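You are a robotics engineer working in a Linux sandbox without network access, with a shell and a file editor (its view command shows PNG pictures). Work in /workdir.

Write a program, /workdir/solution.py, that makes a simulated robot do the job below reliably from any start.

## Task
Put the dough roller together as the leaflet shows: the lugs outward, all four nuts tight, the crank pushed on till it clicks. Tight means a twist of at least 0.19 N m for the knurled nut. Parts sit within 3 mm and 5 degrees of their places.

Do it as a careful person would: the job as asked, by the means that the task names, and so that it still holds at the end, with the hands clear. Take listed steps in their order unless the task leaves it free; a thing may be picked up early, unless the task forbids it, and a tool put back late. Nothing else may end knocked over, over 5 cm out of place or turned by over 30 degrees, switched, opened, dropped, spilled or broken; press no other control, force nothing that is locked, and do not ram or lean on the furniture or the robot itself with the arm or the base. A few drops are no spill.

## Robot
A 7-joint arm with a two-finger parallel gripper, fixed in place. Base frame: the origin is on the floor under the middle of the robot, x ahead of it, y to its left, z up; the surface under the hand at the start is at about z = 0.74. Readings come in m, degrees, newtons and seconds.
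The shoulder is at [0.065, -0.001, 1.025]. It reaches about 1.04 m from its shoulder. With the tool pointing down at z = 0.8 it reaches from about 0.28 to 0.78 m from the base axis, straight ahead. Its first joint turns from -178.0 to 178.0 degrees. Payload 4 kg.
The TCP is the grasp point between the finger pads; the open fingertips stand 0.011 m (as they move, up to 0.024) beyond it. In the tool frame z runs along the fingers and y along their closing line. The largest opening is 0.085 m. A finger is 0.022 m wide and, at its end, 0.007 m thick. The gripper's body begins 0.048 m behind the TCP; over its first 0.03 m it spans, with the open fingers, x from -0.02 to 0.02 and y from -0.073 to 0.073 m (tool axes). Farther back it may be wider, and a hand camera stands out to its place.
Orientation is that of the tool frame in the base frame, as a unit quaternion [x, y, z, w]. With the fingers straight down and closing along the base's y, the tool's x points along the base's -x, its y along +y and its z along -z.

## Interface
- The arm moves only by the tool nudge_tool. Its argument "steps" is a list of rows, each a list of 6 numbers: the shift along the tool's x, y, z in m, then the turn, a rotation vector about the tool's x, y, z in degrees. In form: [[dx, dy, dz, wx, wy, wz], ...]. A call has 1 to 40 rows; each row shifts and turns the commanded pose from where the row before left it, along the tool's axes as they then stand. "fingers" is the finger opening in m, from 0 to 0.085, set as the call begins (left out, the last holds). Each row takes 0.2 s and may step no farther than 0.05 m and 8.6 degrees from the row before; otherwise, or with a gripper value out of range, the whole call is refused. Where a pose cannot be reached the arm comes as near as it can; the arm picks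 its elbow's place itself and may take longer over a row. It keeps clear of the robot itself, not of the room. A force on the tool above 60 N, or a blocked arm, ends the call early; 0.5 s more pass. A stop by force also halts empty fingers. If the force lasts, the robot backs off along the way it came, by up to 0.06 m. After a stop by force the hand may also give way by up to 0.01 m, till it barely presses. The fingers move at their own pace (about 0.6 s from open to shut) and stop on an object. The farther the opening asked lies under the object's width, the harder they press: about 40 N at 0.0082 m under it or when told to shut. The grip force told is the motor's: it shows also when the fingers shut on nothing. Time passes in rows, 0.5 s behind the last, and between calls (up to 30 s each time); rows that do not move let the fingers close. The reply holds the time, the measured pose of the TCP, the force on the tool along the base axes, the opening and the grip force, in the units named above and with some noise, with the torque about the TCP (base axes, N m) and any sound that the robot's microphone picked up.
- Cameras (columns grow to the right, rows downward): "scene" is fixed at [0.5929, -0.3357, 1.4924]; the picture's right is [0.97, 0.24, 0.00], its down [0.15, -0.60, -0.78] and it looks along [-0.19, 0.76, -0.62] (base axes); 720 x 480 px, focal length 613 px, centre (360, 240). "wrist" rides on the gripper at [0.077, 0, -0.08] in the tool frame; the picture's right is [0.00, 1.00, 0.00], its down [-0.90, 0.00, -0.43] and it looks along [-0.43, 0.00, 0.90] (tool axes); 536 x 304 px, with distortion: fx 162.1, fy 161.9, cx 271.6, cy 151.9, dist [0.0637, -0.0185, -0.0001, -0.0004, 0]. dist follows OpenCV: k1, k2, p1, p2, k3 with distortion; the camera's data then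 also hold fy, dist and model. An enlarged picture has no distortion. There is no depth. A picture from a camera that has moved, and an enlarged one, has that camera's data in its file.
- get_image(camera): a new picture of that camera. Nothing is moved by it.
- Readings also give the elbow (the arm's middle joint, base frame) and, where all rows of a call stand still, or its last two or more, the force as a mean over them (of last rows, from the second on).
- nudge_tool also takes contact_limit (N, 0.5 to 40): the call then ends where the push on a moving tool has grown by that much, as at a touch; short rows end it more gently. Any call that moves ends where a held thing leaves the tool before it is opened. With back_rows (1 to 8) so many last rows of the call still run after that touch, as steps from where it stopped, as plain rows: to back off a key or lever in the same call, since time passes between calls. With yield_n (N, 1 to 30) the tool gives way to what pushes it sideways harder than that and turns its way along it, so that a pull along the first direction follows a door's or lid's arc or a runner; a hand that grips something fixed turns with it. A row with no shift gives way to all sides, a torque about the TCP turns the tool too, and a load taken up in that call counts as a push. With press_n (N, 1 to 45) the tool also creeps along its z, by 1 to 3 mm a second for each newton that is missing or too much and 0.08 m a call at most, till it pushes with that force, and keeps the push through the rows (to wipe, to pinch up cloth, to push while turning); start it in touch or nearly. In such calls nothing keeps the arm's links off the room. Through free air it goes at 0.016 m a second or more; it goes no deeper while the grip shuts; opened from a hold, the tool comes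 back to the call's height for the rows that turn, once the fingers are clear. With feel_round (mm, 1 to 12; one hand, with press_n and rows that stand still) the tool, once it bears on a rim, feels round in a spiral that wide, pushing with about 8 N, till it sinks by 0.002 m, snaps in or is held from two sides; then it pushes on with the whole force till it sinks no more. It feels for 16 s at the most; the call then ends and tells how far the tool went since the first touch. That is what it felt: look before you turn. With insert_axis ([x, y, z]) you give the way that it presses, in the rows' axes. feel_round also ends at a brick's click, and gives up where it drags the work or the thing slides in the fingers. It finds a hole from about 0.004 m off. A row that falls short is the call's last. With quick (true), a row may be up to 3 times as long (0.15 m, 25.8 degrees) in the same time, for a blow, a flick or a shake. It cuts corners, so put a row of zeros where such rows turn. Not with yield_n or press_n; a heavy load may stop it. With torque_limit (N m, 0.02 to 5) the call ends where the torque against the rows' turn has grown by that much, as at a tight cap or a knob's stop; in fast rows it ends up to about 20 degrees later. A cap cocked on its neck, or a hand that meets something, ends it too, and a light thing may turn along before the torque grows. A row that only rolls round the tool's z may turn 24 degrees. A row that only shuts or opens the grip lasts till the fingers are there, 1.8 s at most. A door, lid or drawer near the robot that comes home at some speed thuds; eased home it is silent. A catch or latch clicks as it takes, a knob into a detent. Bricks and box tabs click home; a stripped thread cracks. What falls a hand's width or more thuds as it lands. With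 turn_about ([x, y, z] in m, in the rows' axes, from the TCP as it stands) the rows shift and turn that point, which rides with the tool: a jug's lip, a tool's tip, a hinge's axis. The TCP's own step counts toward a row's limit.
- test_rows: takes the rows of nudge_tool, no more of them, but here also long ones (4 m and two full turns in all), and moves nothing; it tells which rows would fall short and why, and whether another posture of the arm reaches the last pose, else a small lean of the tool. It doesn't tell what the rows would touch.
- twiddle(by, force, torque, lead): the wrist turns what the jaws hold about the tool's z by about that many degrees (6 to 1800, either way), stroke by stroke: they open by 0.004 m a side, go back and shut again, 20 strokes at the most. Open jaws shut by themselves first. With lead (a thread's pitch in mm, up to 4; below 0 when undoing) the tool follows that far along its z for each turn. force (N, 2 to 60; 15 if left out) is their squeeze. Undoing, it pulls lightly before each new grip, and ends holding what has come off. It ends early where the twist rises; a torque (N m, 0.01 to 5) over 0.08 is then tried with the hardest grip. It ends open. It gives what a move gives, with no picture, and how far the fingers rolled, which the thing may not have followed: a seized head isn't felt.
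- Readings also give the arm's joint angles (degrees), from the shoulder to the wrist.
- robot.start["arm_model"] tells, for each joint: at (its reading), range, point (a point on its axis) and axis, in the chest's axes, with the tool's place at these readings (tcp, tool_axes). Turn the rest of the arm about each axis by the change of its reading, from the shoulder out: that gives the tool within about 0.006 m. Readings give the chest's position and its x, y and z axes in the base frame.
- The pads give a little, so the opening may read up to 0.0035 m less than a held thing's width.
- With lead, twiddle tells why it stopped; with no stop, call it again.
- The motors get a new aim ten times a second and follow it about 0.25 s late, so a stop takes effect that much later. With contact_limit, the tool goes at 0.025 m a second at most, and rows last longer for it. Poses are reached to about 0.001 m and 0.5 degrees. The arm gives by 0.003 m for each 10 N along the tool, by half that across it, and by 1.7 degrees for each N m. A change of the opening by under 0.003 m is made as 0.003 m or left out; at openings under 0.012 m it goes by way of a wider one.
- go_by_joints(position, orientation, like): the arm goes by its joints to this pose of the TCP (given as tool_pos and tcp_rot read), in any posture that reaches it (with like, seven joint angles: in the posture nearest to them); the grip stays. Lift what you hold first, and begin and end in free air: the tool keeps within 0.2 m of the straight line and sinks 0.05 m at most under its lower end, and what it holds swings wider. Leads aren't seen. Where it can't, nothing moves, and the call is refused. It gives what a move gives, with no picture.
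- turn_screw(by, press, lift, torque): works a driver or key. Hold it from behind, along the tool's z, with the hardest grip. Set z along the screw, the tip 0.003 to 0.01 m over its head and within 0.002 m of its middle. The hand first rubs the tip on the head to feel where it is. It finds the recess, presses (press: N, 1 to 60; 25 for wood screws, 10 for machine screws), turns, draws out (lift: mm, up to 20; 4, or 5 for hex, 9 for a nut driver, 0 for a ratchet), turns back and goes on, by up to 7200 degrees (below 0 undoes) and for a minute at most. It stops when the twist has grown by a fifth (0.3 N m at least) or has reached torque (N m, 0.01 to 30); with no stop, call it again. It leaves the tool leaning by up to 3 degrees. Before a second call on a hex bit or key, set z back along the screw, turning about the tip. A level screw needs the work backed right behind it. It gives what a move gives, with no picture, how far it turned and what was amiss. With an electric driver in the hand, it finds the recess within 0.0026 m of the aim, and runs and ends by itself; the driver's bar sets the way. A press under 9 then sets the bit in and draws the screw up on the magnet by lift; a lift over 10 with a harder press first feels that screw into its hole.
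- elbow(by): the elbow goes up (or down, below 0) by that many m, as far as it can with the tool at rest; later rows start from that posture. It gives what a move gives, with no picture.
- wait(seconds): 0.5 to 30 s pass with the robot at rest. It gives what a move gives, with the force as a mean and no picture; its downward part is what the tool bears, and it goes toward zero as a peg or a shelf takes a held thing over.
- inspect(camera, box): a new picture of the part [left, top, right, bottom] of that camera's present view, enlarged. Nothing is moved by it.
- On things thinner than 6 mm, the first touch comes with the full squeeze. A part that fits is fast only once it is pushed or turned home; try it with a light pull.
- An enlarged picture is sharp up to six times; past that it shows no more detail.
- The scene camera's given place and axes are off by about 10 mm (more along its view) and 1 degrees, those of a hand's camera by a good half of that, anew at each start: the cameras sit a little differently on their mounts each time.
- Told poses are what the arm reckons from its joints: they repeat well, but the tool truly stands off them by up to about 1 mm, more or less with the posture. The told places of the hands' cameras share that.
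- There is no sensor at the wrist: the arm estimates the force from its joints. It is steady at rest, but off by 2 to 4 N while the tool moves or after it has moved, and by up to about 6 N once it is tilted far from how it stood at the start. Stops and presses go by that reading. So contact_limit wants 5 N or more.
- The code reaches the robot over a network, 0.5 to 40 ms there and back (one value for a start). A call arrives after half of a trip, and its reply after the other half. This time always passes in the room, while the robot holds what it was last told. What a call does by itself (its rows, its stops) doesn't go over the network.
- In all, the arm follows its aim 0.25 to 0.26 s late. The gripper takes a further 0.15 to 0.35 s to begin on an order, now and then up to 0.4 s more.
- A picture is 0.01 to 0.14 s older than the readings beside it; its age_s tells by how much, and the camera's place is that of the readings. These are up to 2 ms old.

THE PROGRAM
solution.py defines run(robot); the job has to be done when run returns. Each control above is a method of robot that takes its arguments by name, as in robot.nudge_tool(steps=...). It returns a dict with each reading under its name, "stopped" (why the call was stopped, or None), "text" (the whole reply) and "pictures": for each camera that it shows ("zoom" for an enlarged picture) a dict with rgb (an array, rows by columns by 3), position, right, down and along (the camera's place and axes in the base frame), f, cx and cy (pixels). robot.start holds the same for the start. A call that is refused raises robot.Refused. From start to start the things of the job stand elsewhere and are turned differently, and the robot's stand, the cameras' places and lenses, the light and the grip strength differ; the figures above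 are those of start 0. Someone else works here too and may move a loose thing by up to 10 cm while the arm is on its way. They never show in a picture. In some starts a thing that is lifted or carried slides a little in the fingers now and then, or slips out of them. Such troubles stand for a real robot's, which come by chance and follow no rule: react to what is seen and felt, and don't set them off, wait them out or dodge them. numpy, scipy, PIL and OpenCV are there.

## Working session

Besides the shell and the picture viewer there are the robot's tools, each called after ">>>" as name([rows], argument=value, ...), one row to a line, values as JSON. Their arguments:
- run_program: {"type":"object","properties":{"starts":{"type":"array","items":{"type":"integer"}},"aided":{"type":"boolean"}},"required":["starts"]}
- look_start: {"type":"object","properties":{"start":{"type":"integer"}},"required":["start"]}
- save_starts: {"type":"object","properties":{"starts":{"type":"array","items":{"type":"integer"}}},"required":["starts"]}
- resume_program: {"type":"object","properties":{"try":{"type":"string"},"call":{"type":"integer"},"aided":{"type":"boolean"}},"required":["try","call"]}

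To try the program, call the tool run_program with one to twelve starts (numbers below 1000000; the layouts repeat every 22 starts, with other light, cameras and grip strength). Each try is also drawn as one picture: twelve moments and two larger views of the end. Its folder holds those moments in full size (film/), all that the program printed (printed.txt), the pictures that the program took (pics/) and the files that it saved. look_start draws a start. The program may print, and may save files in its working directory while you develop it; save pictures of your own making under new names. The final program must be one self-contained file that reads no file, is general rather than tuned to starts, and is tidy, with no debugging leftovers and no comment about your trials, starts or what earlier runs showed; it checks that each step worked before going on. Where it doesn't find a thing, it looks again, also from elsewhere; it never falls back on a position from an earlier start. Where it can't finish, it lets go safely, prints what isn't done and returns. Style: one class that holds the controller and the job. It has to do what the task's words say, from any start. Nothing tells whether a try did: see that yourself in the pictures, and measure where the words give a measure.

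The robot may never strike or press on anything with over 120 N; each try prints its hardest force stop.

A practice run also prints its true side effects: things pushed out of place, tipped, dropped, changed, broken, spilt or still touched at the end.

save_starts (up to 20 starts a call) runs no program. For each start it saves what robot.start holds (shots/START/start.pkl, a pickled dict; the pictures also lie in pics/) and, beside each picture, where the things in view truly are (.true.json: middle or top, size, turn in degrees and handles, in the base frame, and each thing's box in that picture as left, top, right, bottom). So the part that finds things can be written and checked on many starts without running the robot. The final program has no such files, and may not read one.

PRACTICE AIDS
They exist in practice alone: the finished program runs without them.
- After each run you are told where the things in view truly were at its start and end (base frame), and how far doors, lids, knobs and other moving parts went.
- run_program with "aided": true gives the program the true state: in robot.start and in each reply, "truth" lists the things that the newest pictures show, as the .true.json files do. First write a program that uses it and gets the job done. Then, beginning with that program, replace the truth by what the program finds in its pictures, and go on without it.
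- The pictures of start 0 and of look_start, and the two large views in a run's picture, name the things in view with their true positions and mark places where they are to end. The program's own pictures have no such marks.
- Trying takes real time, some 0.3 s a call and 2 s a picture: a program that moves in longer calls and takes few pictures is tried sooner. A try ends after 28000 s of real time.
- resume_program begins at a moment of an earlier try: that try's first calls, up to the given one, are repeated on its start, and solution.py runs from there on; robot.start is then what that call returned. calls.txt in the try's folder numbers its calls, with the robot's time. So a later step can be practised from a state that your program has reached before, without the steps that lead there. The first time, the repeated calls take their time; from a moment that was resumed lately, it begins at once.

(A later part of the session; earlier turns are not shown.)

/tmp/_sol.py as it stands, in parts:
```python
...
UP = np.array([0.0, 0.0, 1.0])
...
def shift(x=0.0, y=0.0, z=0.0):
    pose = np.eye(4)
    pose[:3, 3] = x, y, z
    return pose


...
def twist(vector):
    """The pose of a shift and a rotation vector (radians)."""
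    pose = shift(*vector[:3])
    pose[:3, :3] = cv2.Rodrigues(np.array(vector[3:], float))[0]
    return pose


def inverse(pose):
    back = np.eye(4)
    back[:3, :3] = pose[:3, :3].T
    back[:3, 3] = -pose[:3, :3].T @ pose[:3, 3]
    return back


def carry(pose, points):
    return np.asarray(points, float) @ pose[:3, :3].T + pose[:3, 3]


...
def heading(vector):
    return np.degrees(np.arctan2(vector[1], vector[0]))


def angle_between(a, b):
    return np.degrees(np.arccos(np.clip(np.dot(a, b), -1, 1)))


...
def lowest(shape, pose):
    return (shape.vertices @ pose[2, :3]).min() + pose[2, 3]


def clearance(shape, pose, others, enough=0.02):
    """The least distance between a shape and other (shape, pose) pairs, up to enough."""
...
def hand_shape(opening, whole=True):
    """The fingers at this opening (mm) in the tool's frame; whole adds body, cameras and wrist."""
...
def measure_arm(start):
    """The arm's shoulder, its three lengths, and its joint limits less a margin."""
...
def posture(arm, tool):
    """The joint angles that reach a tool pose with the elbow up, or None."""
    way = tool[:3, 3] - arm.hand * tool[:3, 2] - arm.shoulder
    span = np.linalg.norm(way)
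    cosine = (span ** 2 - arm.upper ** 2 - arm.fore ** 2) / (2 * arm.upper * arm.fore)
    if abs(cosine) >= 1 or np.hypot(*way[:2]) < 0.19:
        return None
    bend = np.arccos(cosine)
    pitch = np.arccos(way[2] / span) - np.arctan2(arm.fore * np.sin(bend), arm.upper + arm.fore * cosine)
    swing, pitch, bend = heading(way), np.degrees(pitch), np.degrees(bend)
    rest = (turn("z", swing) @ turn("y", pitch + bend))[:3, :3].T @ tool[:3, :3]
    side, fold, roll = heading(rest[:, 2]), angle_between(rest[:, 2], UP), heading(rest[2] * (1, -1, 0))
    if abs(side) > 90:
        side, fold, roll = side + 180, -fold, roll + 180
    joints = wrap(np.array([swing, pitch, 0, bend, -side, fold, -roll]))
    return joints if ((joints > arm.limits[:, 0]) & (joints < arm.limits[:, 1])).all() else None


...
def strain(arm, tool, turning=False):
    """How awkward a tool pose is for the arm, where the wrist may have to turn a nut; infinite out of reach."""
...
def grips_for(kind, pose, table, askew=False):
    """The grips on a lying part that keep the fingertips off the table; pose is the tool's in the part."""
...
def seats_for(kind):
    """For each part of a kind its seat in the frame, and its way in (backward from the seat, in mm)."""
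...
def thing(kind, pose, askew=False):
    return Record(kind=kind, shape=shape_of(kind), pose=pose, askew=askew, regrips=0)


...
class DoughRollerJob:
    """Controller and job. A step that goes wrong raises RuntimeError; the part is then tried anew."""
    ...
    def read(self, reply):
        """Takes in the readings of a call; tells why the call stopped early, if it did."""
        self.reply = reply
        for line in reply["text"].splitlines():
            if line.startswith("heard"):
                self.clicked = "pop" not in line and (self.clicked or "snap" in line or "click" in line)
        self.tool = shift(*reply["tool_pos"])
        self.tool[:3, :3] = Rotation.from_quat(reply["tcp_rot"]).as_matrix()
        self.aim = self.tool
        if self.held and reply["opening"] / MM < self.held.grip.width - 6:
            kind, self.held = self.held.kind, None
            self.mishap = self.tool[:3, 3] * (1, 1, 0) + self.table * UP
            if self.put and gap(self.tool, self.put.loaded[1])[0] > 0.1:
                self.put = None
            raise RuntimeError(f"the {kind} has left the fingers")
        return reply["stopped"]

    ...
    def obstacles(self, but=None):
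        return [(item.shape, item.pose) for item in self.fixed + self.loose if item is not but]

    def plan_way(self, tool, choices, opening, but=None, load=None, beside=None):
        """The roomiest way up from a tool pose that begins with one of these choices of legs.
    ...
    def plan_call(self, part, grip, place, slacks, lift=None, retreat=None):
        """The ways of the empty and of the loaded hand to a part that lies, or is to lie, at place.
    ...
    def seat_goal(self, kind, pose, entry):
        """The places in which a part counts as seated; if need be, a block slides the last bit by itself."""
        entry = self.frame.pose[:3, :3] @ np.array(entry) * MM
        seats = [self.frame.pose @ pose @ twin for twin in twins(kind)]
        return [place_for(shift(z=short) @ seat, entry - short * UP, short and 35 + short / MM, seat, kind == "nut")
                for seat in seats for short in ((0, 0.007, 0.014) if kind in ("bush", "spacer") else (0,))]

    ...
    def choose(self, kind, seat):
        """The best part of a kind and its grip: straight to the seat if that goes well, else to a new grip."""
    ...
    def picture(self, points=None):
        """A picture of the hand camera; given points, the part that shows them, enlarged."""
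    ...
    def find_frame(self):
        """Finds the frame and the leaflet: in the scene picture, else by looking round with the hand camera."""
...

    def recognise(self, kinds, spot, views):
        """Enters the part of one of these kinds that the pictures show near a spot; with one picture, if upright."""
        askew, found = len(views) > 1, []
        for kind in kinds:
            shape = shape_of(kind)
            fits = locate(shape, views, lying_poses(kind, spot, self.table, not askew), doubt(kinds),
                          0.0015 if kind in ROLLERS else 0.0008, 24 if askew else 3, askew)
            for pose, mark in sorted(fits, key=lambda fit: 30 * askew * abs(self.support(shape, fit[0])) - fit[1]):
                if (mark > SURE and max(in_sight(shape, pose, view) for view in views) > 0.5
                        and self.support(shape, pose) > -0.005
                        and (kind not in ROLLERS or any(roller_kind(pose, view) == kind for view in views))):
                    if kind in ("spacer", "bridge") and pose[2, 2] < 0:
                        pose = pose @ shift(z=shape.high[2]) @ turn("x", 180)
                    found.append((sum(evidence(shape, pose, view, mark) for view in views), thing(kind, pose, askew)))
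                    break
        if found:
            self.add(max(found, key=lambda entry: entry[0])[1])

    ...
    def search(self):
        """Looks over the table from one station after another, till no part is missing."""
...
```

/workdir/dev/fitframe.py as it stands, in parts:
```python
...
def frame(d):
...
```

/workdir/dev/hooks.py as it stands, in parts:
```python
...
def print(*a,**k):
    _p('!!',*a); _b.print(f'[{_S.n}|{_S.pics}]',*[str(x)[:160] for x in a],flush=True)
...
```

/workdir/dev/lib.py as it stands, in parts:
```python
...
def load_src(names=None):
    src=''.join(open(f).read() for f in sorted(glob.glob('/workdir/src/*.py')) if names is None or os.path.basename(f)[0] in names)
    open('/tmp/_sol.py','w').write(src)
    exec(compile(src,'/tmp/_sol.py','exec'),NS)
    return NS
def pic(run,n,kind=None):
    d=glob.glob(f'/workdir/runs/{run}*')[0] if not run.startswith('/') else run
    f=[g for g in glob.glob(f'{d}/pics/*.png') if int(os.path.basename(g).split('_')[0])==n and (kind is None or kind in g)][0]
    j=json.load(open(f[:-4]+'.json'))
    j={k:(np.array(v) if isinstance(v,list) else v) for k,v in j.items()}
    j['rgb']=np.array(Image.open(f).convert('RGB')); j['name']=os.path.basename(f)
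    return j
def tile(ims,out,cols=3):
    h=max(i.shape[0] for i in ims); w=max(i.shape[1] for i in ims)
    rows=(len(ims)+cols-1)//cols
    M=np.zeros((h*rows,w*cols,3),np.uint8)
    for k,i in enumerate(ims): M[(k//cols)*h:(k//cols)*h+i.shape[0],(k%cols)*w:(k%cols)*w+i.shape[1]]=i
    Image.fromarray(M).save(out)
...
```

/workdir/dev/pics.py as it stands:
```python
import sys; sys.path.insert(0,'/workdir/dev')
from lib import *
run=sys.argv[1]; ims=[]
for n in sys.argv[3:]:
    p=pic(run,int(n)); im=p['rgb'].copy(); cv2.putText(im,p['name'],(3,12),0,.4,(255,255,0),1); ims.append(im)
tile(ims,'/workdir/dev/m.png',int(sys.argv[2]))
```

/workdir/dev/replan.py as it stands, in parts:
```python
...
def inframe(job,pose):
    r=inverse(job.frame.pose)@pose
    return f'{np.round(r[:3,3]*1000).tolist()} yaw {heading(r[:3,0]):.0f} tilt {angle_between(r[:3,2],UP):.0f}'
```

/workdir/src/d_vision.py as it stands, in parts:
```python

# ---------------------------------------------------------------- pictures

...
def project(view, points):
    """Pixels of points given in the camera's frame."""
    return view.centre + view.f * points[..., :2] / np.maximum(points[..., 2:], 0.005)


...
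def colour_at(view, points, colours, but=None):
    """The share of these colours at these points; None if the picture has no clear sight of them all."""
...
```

View /workdir/dev/m.png

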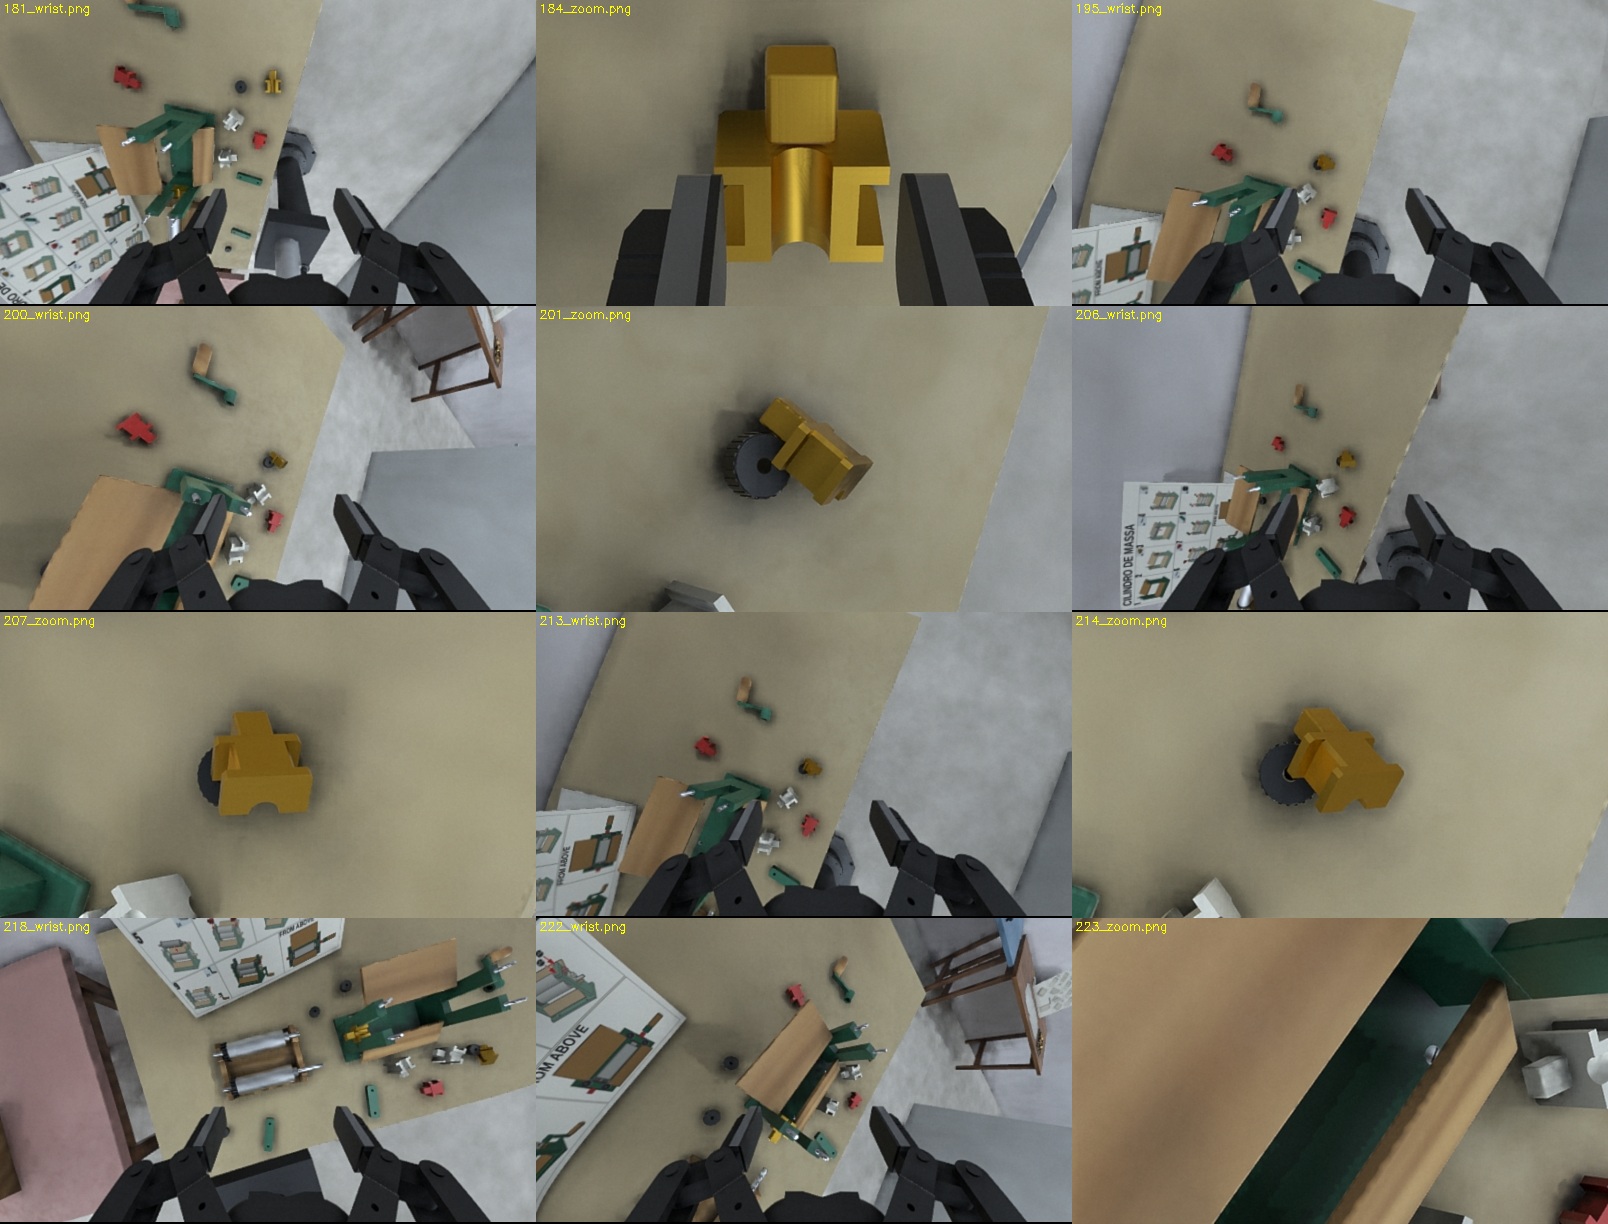

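```bash
cd /workdir; cat > dev/replay.py <<'EOF'
"""A fake robot that hands out a run's saved pictures in order and moves perfectly."""
import sys,pickle,time; sys.path.insert(0,'/workdir/dev')
from lib import *
from scipy.spatial.transform import Rotation
G=load_src(); globals().update(G)
class Replay:
    class Refused(Exception): pass
    def __init__(s,run):
        s.run=run; d=glob.glob(f'/workdir/runs/{run}*')[0]; n=int(d.split('start')[-1])
        s.start=pickle.load(open(f'/workdir/shots/{n}/start.pkl','rb'))
        s.nums=sorted({int(os.path.basename(f).split('_')[0]) for f in glob.glob(d+'/pics/*.png')}-{0}); s.k=0
        s.arm=measure_arm(s.start); s.tool=shift(*s.start['tool_pos']); s.tool[:3,:3]=Rotation.from_quat(s.start['tcp_rot']).as_matrix(); s.op=0.085
    def seek(s,n): s.k=s.nums.index(n)
    def rep(s):
        j=posture(s.arm,s.tool)
        return {'text':'','stopped':None,'tool_pos':s.tool[:3,3].tolist(),'tcp_rot':Rotation.from_matrix(s.tool[:3,:3]).as_quat().tolist(),'opening':s.op,'joint angles':list(j) if j is not None else [0]*7}
    def nudge_tool(s,steps,fingers=None,**k):
        for r in steps: s.tool=s.tool@twist(np.r_[r[:3],np.radians(r[3:])])
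        if fingers is not None: s.op=fingers
        return s.rep()
    def go_by_joints(s,position,orientation,like):
        s.tool=shift(*position); s.tool[:3,:3]=Rotation.from_quat(orientation).as_matrix(); return s.rep()
    def nxt(s,kind):
        p=pic(s.run,s.nums[s.k]); s.k+=1; s.last=p['name']
        if kind not in p['name']: print('OUT OF STEP',p['name'],kind)
        return {'pictures':{kind:p}}
    def get_image(s,camera): return s.nxt(camera)
    def inspect(s,camera,box): return s.nxt('zoom')
def inframe(job,pose):
    r=inverse(job.frame.pose)@pose
    return f'{np.round(r[:3,3]*1000).tolist()} yaw {heading(r[:3,0]):.0f} tilt {angle_between(r[:3,2],UP):.0f}'
def traced(job):
    rec=job.recognise
    def r(kinds,spot,views):
        before=list(job.loose); rec(kinds,spot,views)
        print(job.robot.last,'recognise',kinds,len(views),np.round(carry(inverse(job.frame.pose),spot)*1000),'+',[(p.kind,inframe(job,p.pose)) for p in job.loose if not any(p is q for q in before)],'-',[p.kind for p in before if not any(p is q for q in job.loose)],flush=True)
    job.recognise=r
    return job
def dump(job,f): pickle.dump(dict(fixed=[(t.kind,t.pose) for t in job.fixed],loose=[(t.kind,t.pose,t.askew) for t in job.loose],mount=job.mount,table=job.table,ground=job.ground,tc=job.table_colour),open(f,'wb'))
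def restore(run,f):
    S=pickle.load(open(f,'rb')); job=DoughRollerJob(Replay(run)); job.fixed=[thing(*e) for e in S['fixed']]; job.loose=[thing(*e) for e in S['loose']]
    job.frame=job.fixed[0]; job.mount=S['mount']; job.table=S['table']; job.ground=S['ground']; job.table_colour=S['tc']; return job
EOF
```

```text
(no output)
```

>>> save_starts(starts=[1000])

```text
shots/1000: start.pkl, pics/000_scene.true.json, pics/000_wrist.true.json
```

```bash
cd /workdir; cat > dev/r1000.py <<'EOF'
from replay import *
job=traced(DoughRollerJob(Replay('020_start1000')))
job.find_frame(); job.search(); print('unfound',job.unfound,job.robot.last)
dump(job,'/tmp/j1000a.pkl')
EOF
cd dev; time python3 r1000.py
```

```text
044_zoom.png recognise ('driving roller', 'idle roller') 1 [-665.   73.   16.] + [] - []
046_zoom.png recognise ('driving roller', 'idle roller') 1 [-313.  -42.   15.] + [('driving roller', '[-328.0, -40.0, 34.0] yaw -2 tilt 0')] - []
048_zoom.png recognise ('driving roller', 'idle roller') 1 [-318.   55.   15.] + [('idle roller', '[-325.0, 50.0, 34.0] yaw -2 tilt 0')] - []
049_zoom.png recognise ('spacer',) 1 [ 129. -113.   15.] + [('spacer', '[116.0, -111.0, 0.0] yaw 148 tilt 0')] - []
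050_zoom.png recognise ('spacer',) 1 [  16. -110.   15.] + [('spacer', '[-2.0, -100.0, 0.0] yaw -77 tilt 0')] - []
051_zoom.png recognise ('bridge', 'crank') 1 [-361. -182.   15.] + [('bridge', '[-362.0, -183.0, 0.0] yaw 159 tilt 0')] - []
052_zoom.png recognise ('bridge', 'crank') 1 [ -82. -173.   15.] + [('bridge', '[-78.0, -175.0, 0.0] yaw 170 tilt 0')] - []
053_zoom.png recognise ('pressure block',) 1 [  65. -182.   15.] + [('pressure block', '[73.0, -182.0, -0.0] yaw 177 tilt 0')] - []
054_zoom.png recognise ('nut',) 1 [-61. 133.  15.] + [('nut', '[-61.0, 132.0, 0.0] yaw 89 tilt 0')] - []
055_zoom.png recognise ('nut',) 1 [-155.   92.   15.] + [('nut', '[-155.0, 93.0, 0.0] yaw 89 tilt 0')] - []
056_zoom.png recognise ('nut',) 1 [-669. -102.   16.] + [] - []
062_zoom.png recognise ('bridge', 'crank') 1 [286.  38.  15.] + [('crank', '[271.0, 21.0, 12.0] yaw 7 tilt 0')] - []
063_zoom.png recognise ('bush',) 1 [ 217. -187.   15.] + [('bush', '[211.0, -189.0, -0.0] yaw 13 tilt 0')] - []
064_zoom.png recognise ('bush',) 1 [203.  21.  15.] + [('bush', '[206.0, 26.0, -0.0] yaw -123 tilt 0')] - []
065_zoom.png recognise ('pressure block',) 1 [153. 127.  15.] + [('pressure block', '[155.0, 133.0, -0.0] yaw -110 tilt 0')] - []
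066_zoom.png recognise ('nut',) 1 [ 193. -117.   15.] + [('nut', '[193.0, -117.0, -0.0] yaw 90 tilt 0')] - []
077_zoom.png recognise ('spacer',) 1 [  -1. -102.   15.] + [('spacer', '[-2.0, -100.0, 0.0] yaw -77 tilt 0')] - []
078_zoom.png recognise ('spacer',) 1 [-257. -254.   15.] + [] - []
084_zoom.png recognise ('driving roller', 'idle roller') 1 [ 55. 465.  15.] + [] - []
112_zoom.png recognise ['spacer'] 2 [-469. -143.   23.] + [] - []
131_zoom.png recognise ['spacer'] 3 [  -2. -102.   18.] + [('spacer', '[-1.0, -100.0, 2.0] yaw -77 tilt 0')] - []
145_zoom.png recognise ['nut'] 2 [-471. -143.   14.] + [('nut', '[-472.0, -142.0, -0.0] yaw -161 tilt 1')] - []
unfound set() 145_zoom.png
real	0m17.730s
user	0m18.989s
sys	0m0.212s
```

```bash
cd /workdir; cat > dev/r1000b.py <<'EOF'
from replay import *
job=traced(restore('020_start1000','/tmp/j1000a.pkl'))
b=[p for p in job.loose if p.kind=='bush']; job.loose=[p for p in job.loose if p.kind!='bush']
job.fixed.append(thing('bush',job.frame.pose@seats_for('bush')[0][0]))
job.mishap=b[0].pose[:3,3]; job.robot.seek(195)
try: job.search()
except IndexError: print('ran out')
print('unfound',job.unfound,job.robot.last)
dump(job,'/tmp/j1000b.pkl')
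EOF
cd dev; time python3 r1000b.py;  python3 pics.py 020_start1000 3 229 230 235 236 242 243 249 250 255 256 262 266 267 272 273 279 280
```

```text
214_zoom.png recognise ['bush'] 3 [ 202. -133.   18.] + [('bush', '[210.0, -139.0, 28.0] yaw 61 tilt 121')] - []
236_zoom.png recognise ['nut'] 3 [ 36. -17.  10.] + [] - []
256_zoom.png recognise ['nut'] 3 [-672. -103.   11.] + [] - []
280_zoom.png recognise ['nut'] 3 [ 188. -108.   14.] + [('nut', '[191.0, -116.0, -2.0] yaw 96 tilt 5')] - []
unfound set() 280_zoom.png
real	0m10.043s
user	0m10.624s
sys	0m0.080s
```

View /workdir/dev/m.png

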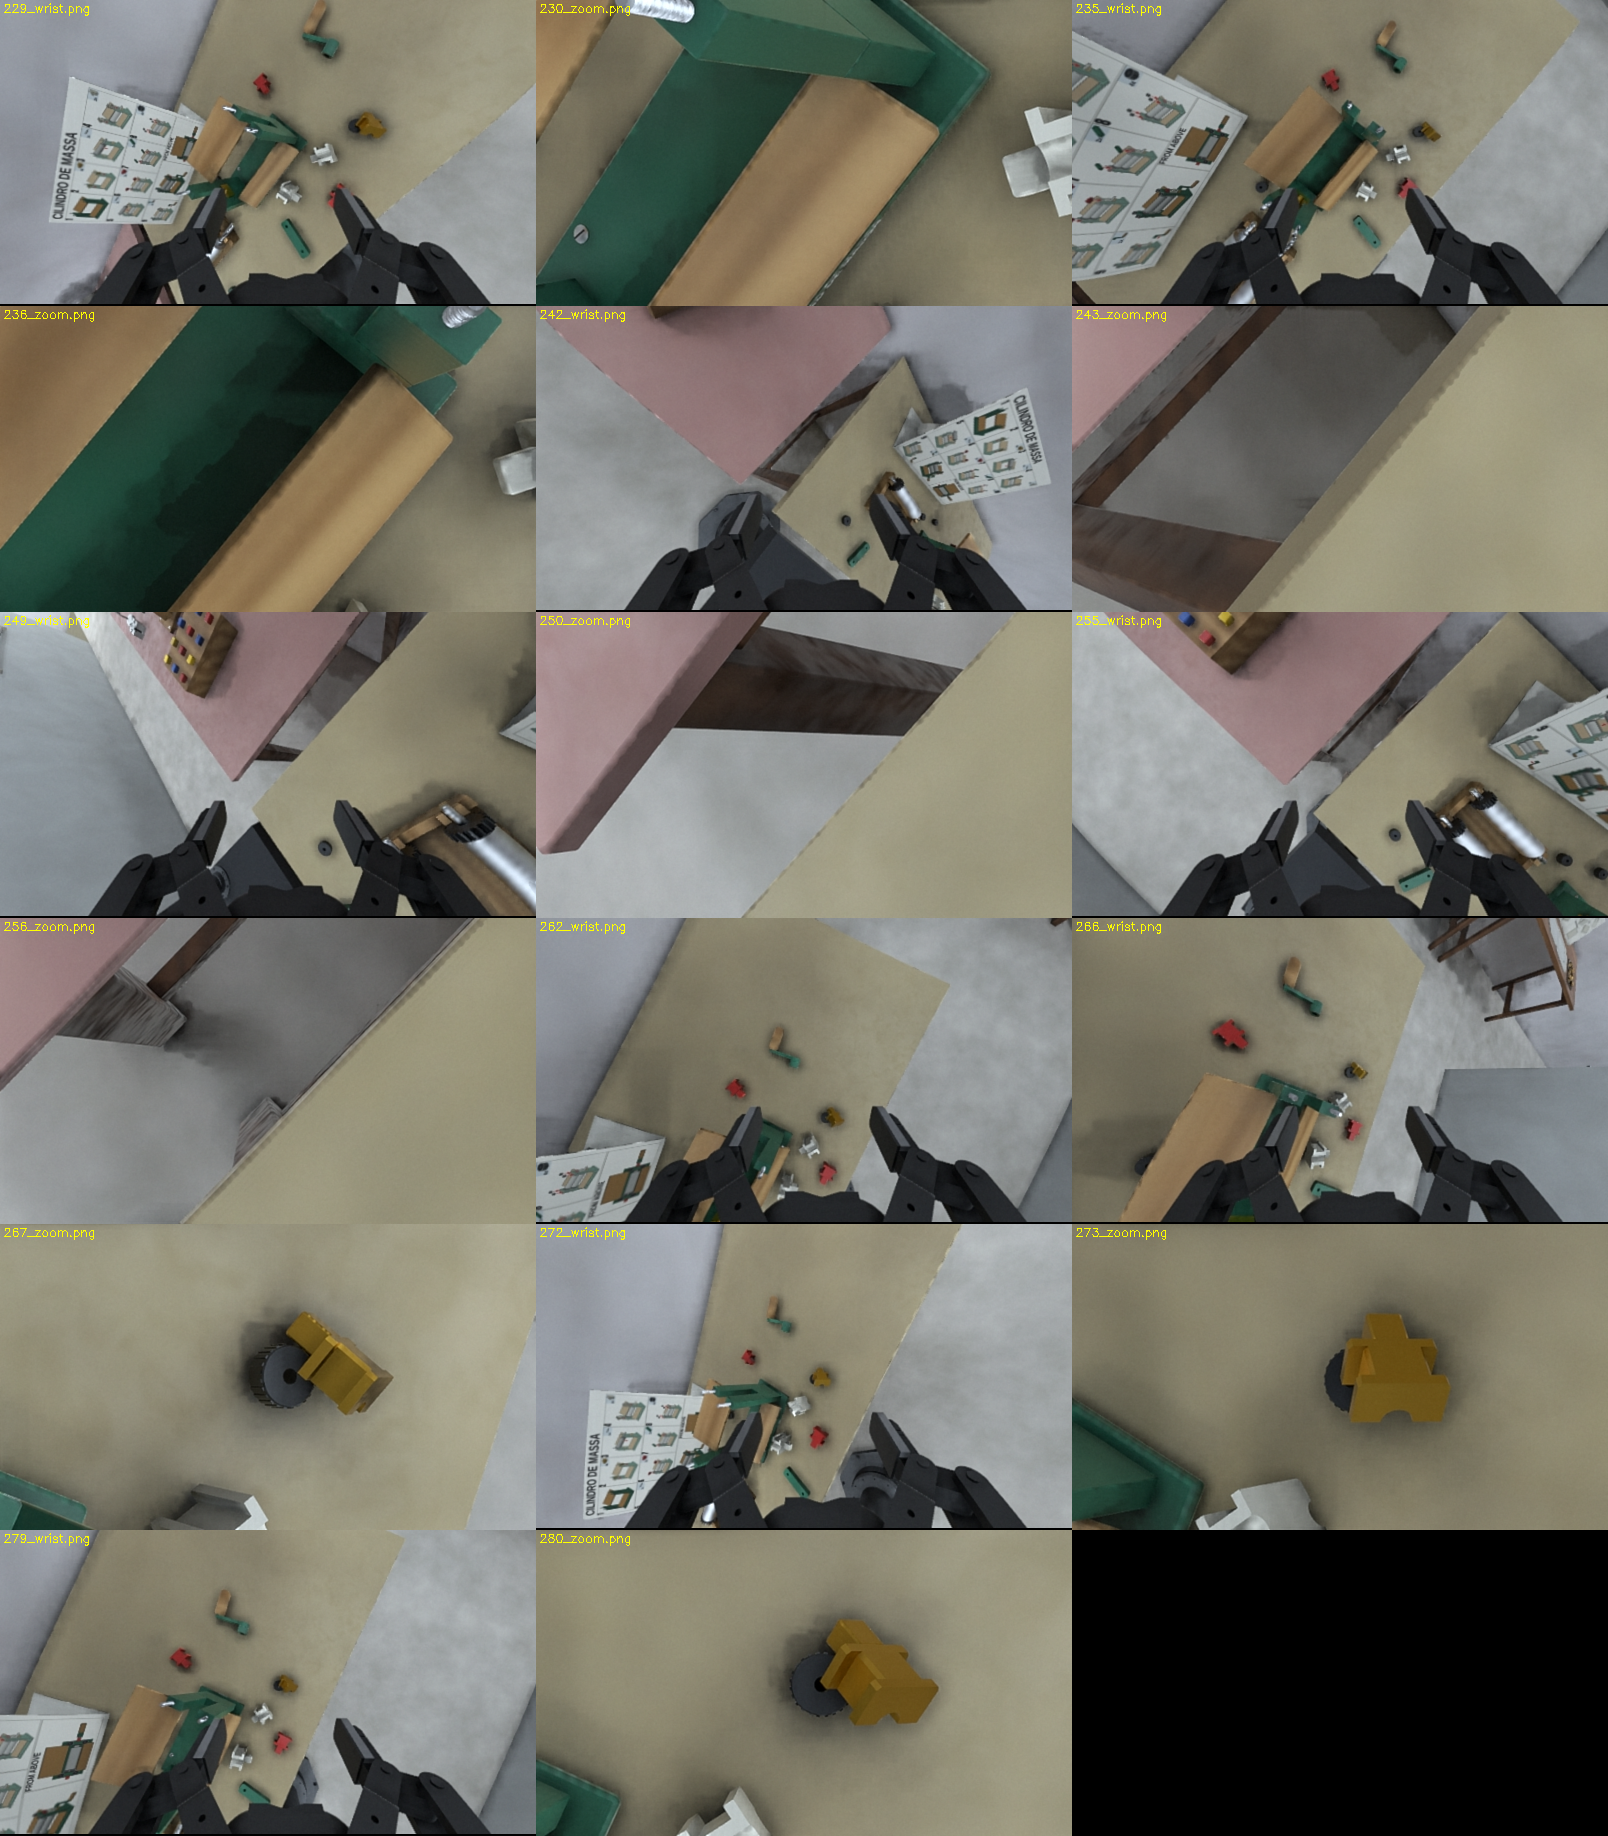

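```bash
cd /workdir; cat > dev/r1000c.py <<'EOF'
from replay import *
job=restore('020_start1000','/tmp/j1000b.pkl')
part=[p for p in job.loose if p.kind=='bush'][0]
print(np.round(part.pose,3), part.askew)
seat=job.seat_goal('bush',*seats_for('bush')[1])
grips=grips_for('bush',part.pose,job.table,part.askew)
print(len(grips),'grips')
obs=job.obstacles(part)
print('part clearance',clearance(part.shape,part.pose,obs))
from collections import Counter
for g in grips:
    tool=part.pose@g.pose
    st=strain(job.arm,tool)
    c=clearance(hand_shape(round(g.width+6)),tool,obs); own=clearance(hand_shape(round(g.width+4)),tool,[(part.shape,part.pose)],0.002)
    call=job.plan_call(part,g,part.pose,(12,6)) if st<np.inf else None
    print(g.width,'cost %.0f strain %.0f slant %.2f lean %.0f clear %.1f own %.1f'%(g.cost,st,abs(tool[2,1]),angle_between(tool[:3,2],-UP),c*1e3,own*1e3),bool(call))
t=time.time(); print(job.choose('bush',seat),time.time()-t)
EOF
cd dev; time python3 r1000c.py
```

```text
[[ 0.72  -0.69   0.074  0.301]
 [-0.399 -0.325  0.857 -0.611]
 [-0.568 -0.647 -0.509  0.769]
 [ 0.     0.     0.     1.   ]] True
122 grips
part clearance -0.0013120167771387605
44.2 cost 26 strain inf slant 0.57 lean 43 clear 7.4 own 1.8 False
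44.2 cost 25 strain inf slant 0.57 lean 40 clear 6.4 own 1.8 False
44.2 cost 24 strain inf slant 0.57 lean 38 clear 5.4 own 1.8 False
44.2 cost 24 strain inf slant 0.57 lean 36 clear 5.3 own 1.8 False
44.2 cost 24 strain inf slant 0.57 lean 35 clear 3.9 own 1.8 False
44.2 cost 24 strain inf slant 0.57 lean 35 clear 4.6 own 1.8 False
44.2 cost 24 strain inf slant 0.57 lean 35 clear 4.3 own 1.8 False
44.2 cost 26 strain inf slant 0.57 lean 35 clear 4.3 own 1.8 False
44.2 cost 27 strain inf slant 0.57 lean 37 clear 5.2 own 1.8 False
44.2 cost 29 strain inf slant 0.57 lean 39 clear 5.7 own 1.8 False
44.2 cost 30 strain inf slant 0.57 lean 41 clear 5.4 own 1.8 False
44.2 cost 32 strain 19 slant 0.57 lean 44 clear 5.7 own 1.8 False
44.2 cost 26 strain 21 slant 0.57 lean 44 clear -7.7 own 1.8 False
44.2 cost 25 strain inf slant 0.57 lean 41 clear -3.9 own 1.8 False
44.2 cost 24 strain inf slant 0.57 lean 39 clear 2.1 own 1.8 False
44.2 cost 24 strain inf slant 0.57 lean 37 clear 5.2 own 1.8 False
44.2 cost 23 strain inf slant 0.57 lean 35 clear 4.3 own 1.8 False
44.2 cost 22 strain inf slant 0.57 lean 35 clear 4.3 own 1.8 False
44.2 cost 22 strain inf slant 0.57 lean 35 clear 4.6 own 1.8 False
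44.2 cost 23 strain inf slant 0.57 lean 35 clear 3.9 own 1.8 False
44.2 cost 23 strain inf slant 0.57 lean 36 clear 5.3 own 1.8 False
44.2 cost 24 strain inf slant 0.57 lean 38 clear 5.4 own 1.8 False
44.2 cost 26 strain inf slant 0.57 lean 40 clear 6.4 own 1.8 False
44.2 cost 28 strain inf slant 0.57 lean 43 clear 7.4 own 1.8 False
14.9 cost 54 strain inf slant 0.65 lean 41 clear 5.3 own -3.5 False
14.9 cost 53 strain 18 slant 0.65 lean 40 clear 4.4 own -3.5 False
14.9 cost 52 strain 7 slant 0.65 lean 40 clear 3.5 own -3.5 False
14.9 cost 53 strain 7 slant 0.65 lean 41 clear 3.5 own -3.5 False
14.9 cost 42 strain 10 slant 0.65 lean 41 clear 3.5 own -3.5 False
14.9 cost 41 strain 11 slant 0.65 lean 40 clear 3.5 own -3.5 False
14.9 cost 41 strain 22 slant 0.65 lean 40 clear 4.4 own -3.5 False
14.9 cost 42 strain inf slant 0.65 lean 41 clear 5.3 own -3.5 False
36 cost 33 strain inf slant 0.65 lean 59 clear 10.8 own 2.0 False
36 cost 33 strain inf slant 0.65 lean 56 clear 11.9 own 2.0 False
36 cost 32 strain inf slant 0.65 lean 53 clear 13.2 own 2.0 False
36 cost 32 strain inf slant 0.65 lean 50 clear 14.0 own 2.0 False
36 cost 31 strain inf slant 0.65 lean 48 clear 12.5 own 2.0 False
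36 cost 31 strain inf slant 0.65 lean 45 clear 12.4 own 2.0 False
36 cost 30 strain inf slant 0.65 lean 44 clear 13.6 own 2.0 False
36 cost 29 strain inf slant 0.65 lean 42 clear 14.0 own 2.0 False
36 cost 28 strain inf slant 0.65 lean 41 clear 14.0 own 2.0 False
36 cost 27 strain 10 slant 0.65 lean 40 clear 14.0 own 2.0 False
36 cost 27 strain 7 slant 0.65 lean 40 clear 13.4 own 2.0 False
36 cost 28 strain 7 slant 0.65 lean 41 clear 13.1 own 2.0 False
36 cost 29 strain 8 slant 0.65 lean 42 clear 13.1 own 2.0 False
36 cost 30 strain 8 slant 0.65 lean 43 clear 12.7 own 2.0 False
36 cost 30 strain 9 slant 0.65 lean 45 clear 11.7 own 2.0 False
36 cost 31 strain 9 slant 0.65 lean 47 clear 11.5 own 2.0 False
36 cost 32 strain 10 slant 0.65 lean 50 clear 13.1 own 2.0 False
36 cost 34 strain 11 slant 0.65 lean 52 clear 13.1 own 2.0 False
36 cost 35 strain 11 slant 0.65 lean 55 clear 12.3 own 2.0 False
36 cost 37 strain 11 slant 0.65 lean 59 clear 10.7 own 2.0 False
36 cost 38 strain 11 slant 0.65 lean 62 clear 11.8 own 2.0 False
36 cost 33 strain inf slant 0.65 lean 63 clear 11.8 own 2.0 False
36 cost 33 strain 13 slant 0.65 lean 62 clear -8.9 own 2.0 False
36 cost 33 strain 12 slant 0.65 lean 59 clear -0.5 own 2.0 False
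36 cost 33 strain 11 slant 0.65 lean 55 clear 7.4 own 2.0 False
36 cost 32 strain 11 slant 0.65 lean 52 clear 12.5 own 2.0 False
36 cost 32 strain 10 slant 0.65 lean 50 clear 13.1 own 2.0 False
36 cost 32 strain 10 slant 0.65 lean 47 clear 11.5 own 2.0 False
36 cost 32 strain 10 slant 0.65 lean 45 clear 11.7 own 2.0 False
36 cost 32 strain 10 slant 0.65 lean 43 clear 12.7 own 2.0 False
36 cost 32 strain 10 slant 0.65 lean 42 clear 13.1 own 2.0 False
36 cost 32 strain 10 slant 0.65 lean 41 clear 13.1 own 2.0 False
36 cost 32 strain 10 slant 0.65 lean 40 clear 13.4 own 2.0 False
36 cost 32 strain 13 slant 0.65 lean 40 clear 14.0 own 2.0 False
36 cost 34 strain inf slant 0.65 lean 41 clear 14.0 own 2.0 False
36 cost 35 strain inf slant 0.65 lean 42 clear 14.0 own 2.0 False
36 cost 37 strain inf slant 0.65 lean 44 clear 13.6 own 2.0 False
36 cost 38 strain inf slant 0.65 lean 45 clear 12.4 own 2.0 False
36 cost 39 strain inf slant 0.65 lean 48 clear 12.5 own 2.0 False
36 cost 41 strain inf slant 0.65 lean 50 clear 14.0 own 2.0 False
36 cost 42 strain inf slant 0.65 lean 53 clear 13.2 own 2.0 False
36 cost 43 strain inf slant 0.65 lean 56 clear 11.9 own 2.0 False
36 cost 43 strain inf slant 0.65 lean 59 clear 10.8 own 2.0 False
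36 cost 44 strain inf slant 0.65 lean 63 clear 11.8 own 2.0 False
20.0 cost 28 strain inf slant 0.51 lean 59 clear 2.4 own 2.0 False
20.0 cost 23 strain inf slant 0.51 lean 55 clear 0.1 own 2.0 False
20.0 cost 24 strain inf slant 0.51 lean 52 clear -0.3 own 2.0 False
20.0 cost 25 strain inf slant 0.51 lean 48 clear -0.7 own 2.0 False
20.0 cost 25 strain inf slant 0.51 lean 44 clear -1.2 own 2.0 False
20.0 cost 26 strain 11 slant 0.51 lean 41 clear -1.7 own 2.0 False
20.0 cost 26 strain 12 slant 0.51 lean 38 clear -2.3 own 2.0 False
20.0 cost 27 strain 14 slant 0.51 lean 35 clear -2.7 own 2.0 False
20.0 cost 27 strain 15 slant 0.51 lean 33 clear -3.5 own 2.0 False
20.0 cost 28 strain inf slant 0.51 lean 32 clear -3.9 own 2.0 False
20.0 cost 28 strain inf slant 0.51 lean 31 clear -4.2 own 2.0 False
20.0 cost 29 strain inf slant 0.51 lean 31 clear -3.8 own 2.0 False
20.0 cost 29 strain inf slant 0.51 lean 31 clear -0.7 own 2.0 False
20.0 cost 29 strain inf slant 0.51 lean 32 clear -2.1 own 2.0 False
20.0 cost 30 strain inf slant 0.51 lean 34 clear -0.5 own 2.0 False
20.0 cost 30 strain inf slant 0.51 lean 37 clear -16.7 own 2.0 False
20.0 cost 30 strain inf slant 0.51 lean 39 clear -27.4 own 2.0 False
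20.0 cost 30 strain inf slant 0.51 lean 43 clear -22.9 own 2.0 False
20.0 cost 30 strain inf slant 0.51 lean 46 clear -21.7 own 2.0 False
20.0 cost 30 strain inf slant 0.51 lean 50 clear -22.6 own 2.0 False
20.0 cost 30 strain 14 slant 0.51 lean 54 clear -14.9 own 2.0 False
20.0 cost 30 strain 26 slant 0.51 lean 57 clear -12.7 own 2.0 False
20.0 cost 30 strain inf slant 0.51 lean 61 clear -7.8 own 2.0 False
20.0 cost 23 strain 8 slant 0.51 lean 50 clear -22.6 own 2.0 False
20.0 cost 23 strain 7 slant 0.51 lean 46 clear -21.7 own 2.0 False
20.0 cost 23 strain 7 slant 0.51 lean 43 clear -22.9 own 2.0 False
20.0 cost 23 strain 6 slant 0.51 lean 39 clear -27.4 own 2.0 False
20.0 cost 23 strain 6 slant 0.51 lean 37 clear -16.7 own 2.0 False
20.0 cost 23 strain 5 slant 0.51 lean 34 clear -9.9 own 2.0 False
20.0 cost 23 strain 5 slant 0.51 lean 32 clear -15.7 own 2.0 False
20.0 cost 23 strain 5 slant 0.51 lean 31 clear -4.5 own 2.0 False
20.0 cost 23 strain 5 slant 0.51 lean 31 clear -3.8 own 2.0 False
20.0 cost 23 strain 7 slant 0.51 lean 31 clear -4.2 own 2.0 False
20.0 cost 23 strain 10 slant 0.51 lean 32 clear -3.9 own 2.0 False
20.0 cost 23 strain 14 slant 0.51 lean 33 clear -3.5 own 2.0 False
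20.0 cost 23 strain 11 slant 0.51 lean 35 clear -2.7 own 2.0 False
20.0 cost 23 strain 8 slant 0.51 lean 38 clear -2.3 own 2.0 False
20.0 cost 23 strain 7 slant 0.51 lean 41 clear -1.7 own 2.0 False
20.0 cost 23 strain 7 slant 0.51 lean 44 clear -1.2 own 2.0 False
20.0 cost 23 strain 8 slant 0.51 lean 48 clear -0.7 own 2.0 False
20.0 cost 23 strain 8 slant 0.51 lean 52 clear -0.3 own 2.0 False
20.0 cost 23 strain 9 slant 0.51 lean 55 clear 0.1 own 2.0 False
20.0 cost 24 strain 9 slant 0.51 lean 59 clear 0.5 own 2.0 False
20.0 cost 25 strain 10 slant 0.51 lean 63 clear 0.8 own 2.0 False
20.0 cost 23 strain 22 slant 0.51 lean 57 clear -5.0 own 2.0 False
20.0 cost 23 strain 10 slant 0.51 lean 54 clear -14.9 own 2.0 False
None 3.6768085956573486
real	0m5.770s
user	0m7.257s
sys	0m0.048s
```

```bash
cd /workdir; cat > dev/r1000d.py <<'EOF'
from replay import *
job=restore('020_start1000','/tmp/j1000b.pkl')
part=[p for p in job.loose if p.kind=='bush'][0]
grips=grips_for('bush',part.pose,job.table,part.askew)
for g in grips:
    tool=part.pose@g.pose
    if strain(job.arm,tool)<np.inf and g.width in(36,44.2):
        loaded=job.plan_way(tool,[[0.04*UP]],g.width,part,load=(part.shape,inverse(g.pose)))
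        print(g.width,round(g.cost),[round((lowest(hand_shape(round(g.width+s)),tool)-job.table)*1e3,1) for s in(0,6,12)],bool(loaded))
EOF
cd dev; time python3 r1000d.py
```

```text
44.2 32 [np.float64(2.0), np.float64(1.0), np.float64(0.2)] True
44.2 26 [np.float64(2.0), np.float64(1.0), np.float64(0.2)] False
36 27 [np.float64(2.1), np.float64(0.7), np.float64(-0.5)] True
36 27 [np.float64(2.2), np.float64(0.9), np.float64(-0.4)] True
36 28 [np.float64(2.0), np.float64(0.6), np.float64(-0.6)] True
36 29 [np.float64(2.0), np.float64(0.6), np.float64(-0.6)] True
36 30 [np.float64(2.0), np.float64(0.6), np.float64(-0.7)] True
36 30 [np.float64(2.0), np.float64(0.6), np.float64(-0.7)] True
36 31 [np.float64(2.0), np.float64(0.6), np.float64(-0.7)] True
36 32 [np.float64(2.0), np.float64(0.5), np.float64(-0.8)] True
36 34 [np.float64(2.0), np.float64(0.5), np.float64(-0.9)] True
36 35 [np.float64(2.0), np.float64(0.5), np.float64(-0.9)] True
36 37 [np.float64(2.0), np.float64(0.5), np.float64(-1.0)] True
36 38 [np.float64(2.0), np.float64(0.4), np.float64(-1.1)] True
36 33 [np.float64(2.0), np.float64(0.4), np.float64(-1.1)] False
36 33 [np.float64(2.0), np.float64(0.5), np.float64(-1.0)] False
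36 33 [np.float64(2.0), np.float64(0.5), np.float64(-0.9)] True
36 32 [np.float64(2.0), np.float64(0.5), np.float64(-0.9)] True
36 32 [np.float64(2.0), np.float64(0.5), np.float64(-0.8)] True
36 32 [np.float64(2.0), np.float64(0.6), np.float64(-0.7)] True
36 32 [np.float64(2.0), np.float64(0.6), np.float64(-0.7)] True
36 32 [np.float64(2.0), np.float64(0.6), np.float64(-0.7)] True
36 32 [np.float64(2.0), np.float64(0.6), np.float64(-0.6)] True
36 32 [np.float64(2.0), np.float64(0.6), np.float64(-0.6)] True
36 32 [np.float64(2.2), np.float64(0.9), np.float64(-0.4)] True
36 32 [np.float64(2.1), np.float64(0.7), np.float64(-0.5)] True
real	0m1.570s
user	0m2.369s
sys	0m0.072s
```

```bash
cd /workdir; cat dev/sub.py; cat dev/t_plan.py; ls dev; python3 -c "import mujoco" ; python3 -c "import pybullet"
```

```text
def sub(path, pairs):
    s=open('/workdir/'+path).read()
    for a,b in pairs:
        assert s.count(a)==1,(s.count(a),a)
        s=s.replace(a,b)
    open('/workdir/'+path,'w').write(s)
def cut(path, a, b, new):
    """replaces from a up to (not including) b"""
    s=open('/workdir/'+path).read()
    assert s.count(a)==1,(s.count(a),a)
    i=s.index(a); j=s.index(b,i+1) if b else len(s)
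    open('/workdir/'+path,'w').write(s[:i]+new+s[j:])
"""offline planning over the saved layouts, from the truth"""
import sys,time,pickle; sys.path.insert(0,'/workdir/dev')
from lib import *
globals().update(load_src())
F=pickle.load(open('dev/frames.pkl','rb'))
KIND={'brass bush':'bush','spacer block':'spacer','pressure block':'pressure block','knurled nut':'nut','bearing bridge':'bridge','crank':'crank','driving roller':'driving roller','idle roller':'idle roller','roller cradle':'cradle'}
def true_pose(t):
    k=KIND[t['name']]; c=t['centre']; y=t['yaw']
    if k in BLOCKS: return shift(c[0],c[1],.74)@turn('z',y)@shift(-.009)
    if k in ('nut','bridge','cradle'): return shift(c[0],c[1],.74)@turn('z',y)
    if k in ROLLERS: return shift(c[0],c[1],.774)@turn('z',y+90)@shift(-.019*(k=='driving roller'))
    return shift(c[0],c[1],.752)@turn('z',y-90)@shift(*-shape_of('crank').middle)
def describe(job,tool):
    j=posture(job.arm,tool); z=job.frame.pose[:3,:3].T@-tool[:3,2]
    return f"lean {angle_between(tool[:3,2],-UP):.0f}->{heading(z):.0f} j4 {j[3]:.0f} j7 {j[6]:.0f}"
class Fake: pass
def layout(s):
    r=Fake(); r.start=pickle.load(open(f'shots/{s}/start.pkl','rb'))
    job=DoughRollerJob(r)
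    P=F[s].copy(); P=shift(*P[:2,3],.74)@turn('z',45*round(heading(P[:3,0])/45))
    job.frame=thing('frame',P); job.fixed=[job.frame,thing('leaflet',P@shift(-.28,.2))]
    job.ground=list(carry(P,job.frame.shape.vertices)[:,:2])
    T={}
    for c in ('scene','wrist'):
        for t in json.load(open(f'shots/{s}/pics/000_{c}.true.json'))['things']: T[tuple(np.round(t['centre'],3))]=t
    for t in T.values():
        k=KIND[t['name']]
        if k=='cradle': continue
        job.loose.append(thing(k,true_pose(t))); job.ground.append(np.array(t['centre'][:2]))
        if k=='driving roller': job.fixed.append(thing('cradle',true_pose(t)@shift(0,.045,-.034)))
    return job
def upto(job,kind,n=0):
    """everything before the nth part of this kind is fitted"""
    for k in STEPS:
        for i,(pose,entry) in enumerate(seats_for(k)):
            if k==kind and i==n: return job.seat_goal(k,pose,entry)
            job.fixed.append(thing(k,job.frame.pose@pose))
        job.loose=[p for p in job.loose if p.kind!=k]
def play(s,only=STEPS):
    job=layout(s); P=job.frame.pose
    print('== start',s)
    for kind in STEPS:
        for pose,entry in seats_for(kind):
            place=P@pose
            seat=job.seat_goal(kind,pose,entry)
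            if kind not in only: job.loose=[p for p in job.loose if p.kind!=kind]
            for it in range(4):
                if not any(p.kind==kind for p in job.loose): break
                t0=time.time(); plan=job.choose(kind,seat)
                if plan is None: print(f'  {kind}: NO PLAN {time.time()-t0:.1f}s',[(carry(inverse(P),p.pose[:3,3])[:2].round(3),np.hypot(*(p.pose[:2,3]-(.06,0))).round(2)) for p in job.loose if p.kind==kind]); break
                put=job.plan_put(plan.part,plan.grip,plan.goal)
                print(f"  {kind:15s} {'seat ' if plan.final else 'STAGE'} w{plan.grip.width:.0f} cost {plan.cost:.0f} | pick r{np.hypot(*(plan.part.pose[:2,3]-(.06,0))):.2f} {describe(job,plan.pick.tool)} c{plan.pick.cost:.0f} | put {describe(job,put.tool)} c{put.cost:.0f} | {time.time()-t0:.1f}s",flush=True)
                plan.part.pose=put.place; plan.part.regrips+=1
                if plan.final:
                    job.loose=[p for p in job.loose if p is not plan.part]; break
            job.fixed.append(thing(kind,place))
if __name__=='__main__' and len(sys.argv)>1:
    only=[a for a in sys.argv[1:] if not a.isdigit()] or STEPS
    for s in [int(a) for a in sys.argv[1:] if a.isdigit()]: play(s,only)
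base.py
chkhand.py
colours.py
dist.py
e1.py
e2.py
e3.py
e4.py
exp_head.py
f0.pkl
f1.pkl
fitframe.py
fitframe2.py
fitframe3.py
fitrest.py
fitrest2.py
frames.pkl
hooks.py
leaf.py
lib.py
log.sh
m.png
m0.png
m12.png
m18.png
m2.npy
m6.png
mont.py
pics.py
r1000.py
r1000b.py
r1000c.py
r1000d.py
redo.py
replan.py
replay.py
retwist.txt
show.py
sub.py
t_frame.py
t_plan.py
t_roll.pyTraceback (most recent call last):
  File "<string>", line 1, in <module>
    import pybullet
ModuleNotFoundError: No module named 'pybullet'
```

```bash
cd /workdir; cat > dev/r1000e.py <<'EOF'
from replay import *
job=restore('020_start1000','/tmp/j1000a.pkl')
job.held=None
ims=[]
for n in (43,61,71,76,83,89,94,99,126):
    job.robot.seek(n); v=job.picture()
    out=[]
    for p in job.loose:
        corners=carry(p.pose,p.shape.corners[0]); m=corners.mean(0)
        sh=colour_at(v,m+(corners-m)*0.5,p.shape.tints[:1],p.pose)
        if sh is not None and sh<0.5: out.append((p.kind,round(float(sh),2),round(float(np.linalg.norm(m-v.pose[:3,3])),2)))
        if p.kind=='spacer' and sh is not None and sh<0.3:
            c=project(v,carry(inverse(v.pose),m)).round().astype(int); 
            a=v.rgb[max(0,c[1]-25):c[1]+25,max(0,c[0]-25):c[0]+25]; b=(v.colours[max(0,c[1]-25):c[1]+25,max(0,c[0]-25):c[0]+25,[3,4,4]]*255).astype(np.uint8)
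            ims+=[cv2.resize(x,None,fx=6,fy=6,interpolation=cv2.INTER_NEAREST) for x in(a,b)]
    print(n,out)
tile(ims,'/workdir/dev/m.png',4)
EOF
cd dev; python3 r1000e.py
```

```text
43 []
61 []
71 [('spacer', 0.04, 0.55)]
76 []
83 []
89 []
94 []
99 [('spacer', 0.05, 0.52)]
126 []
```

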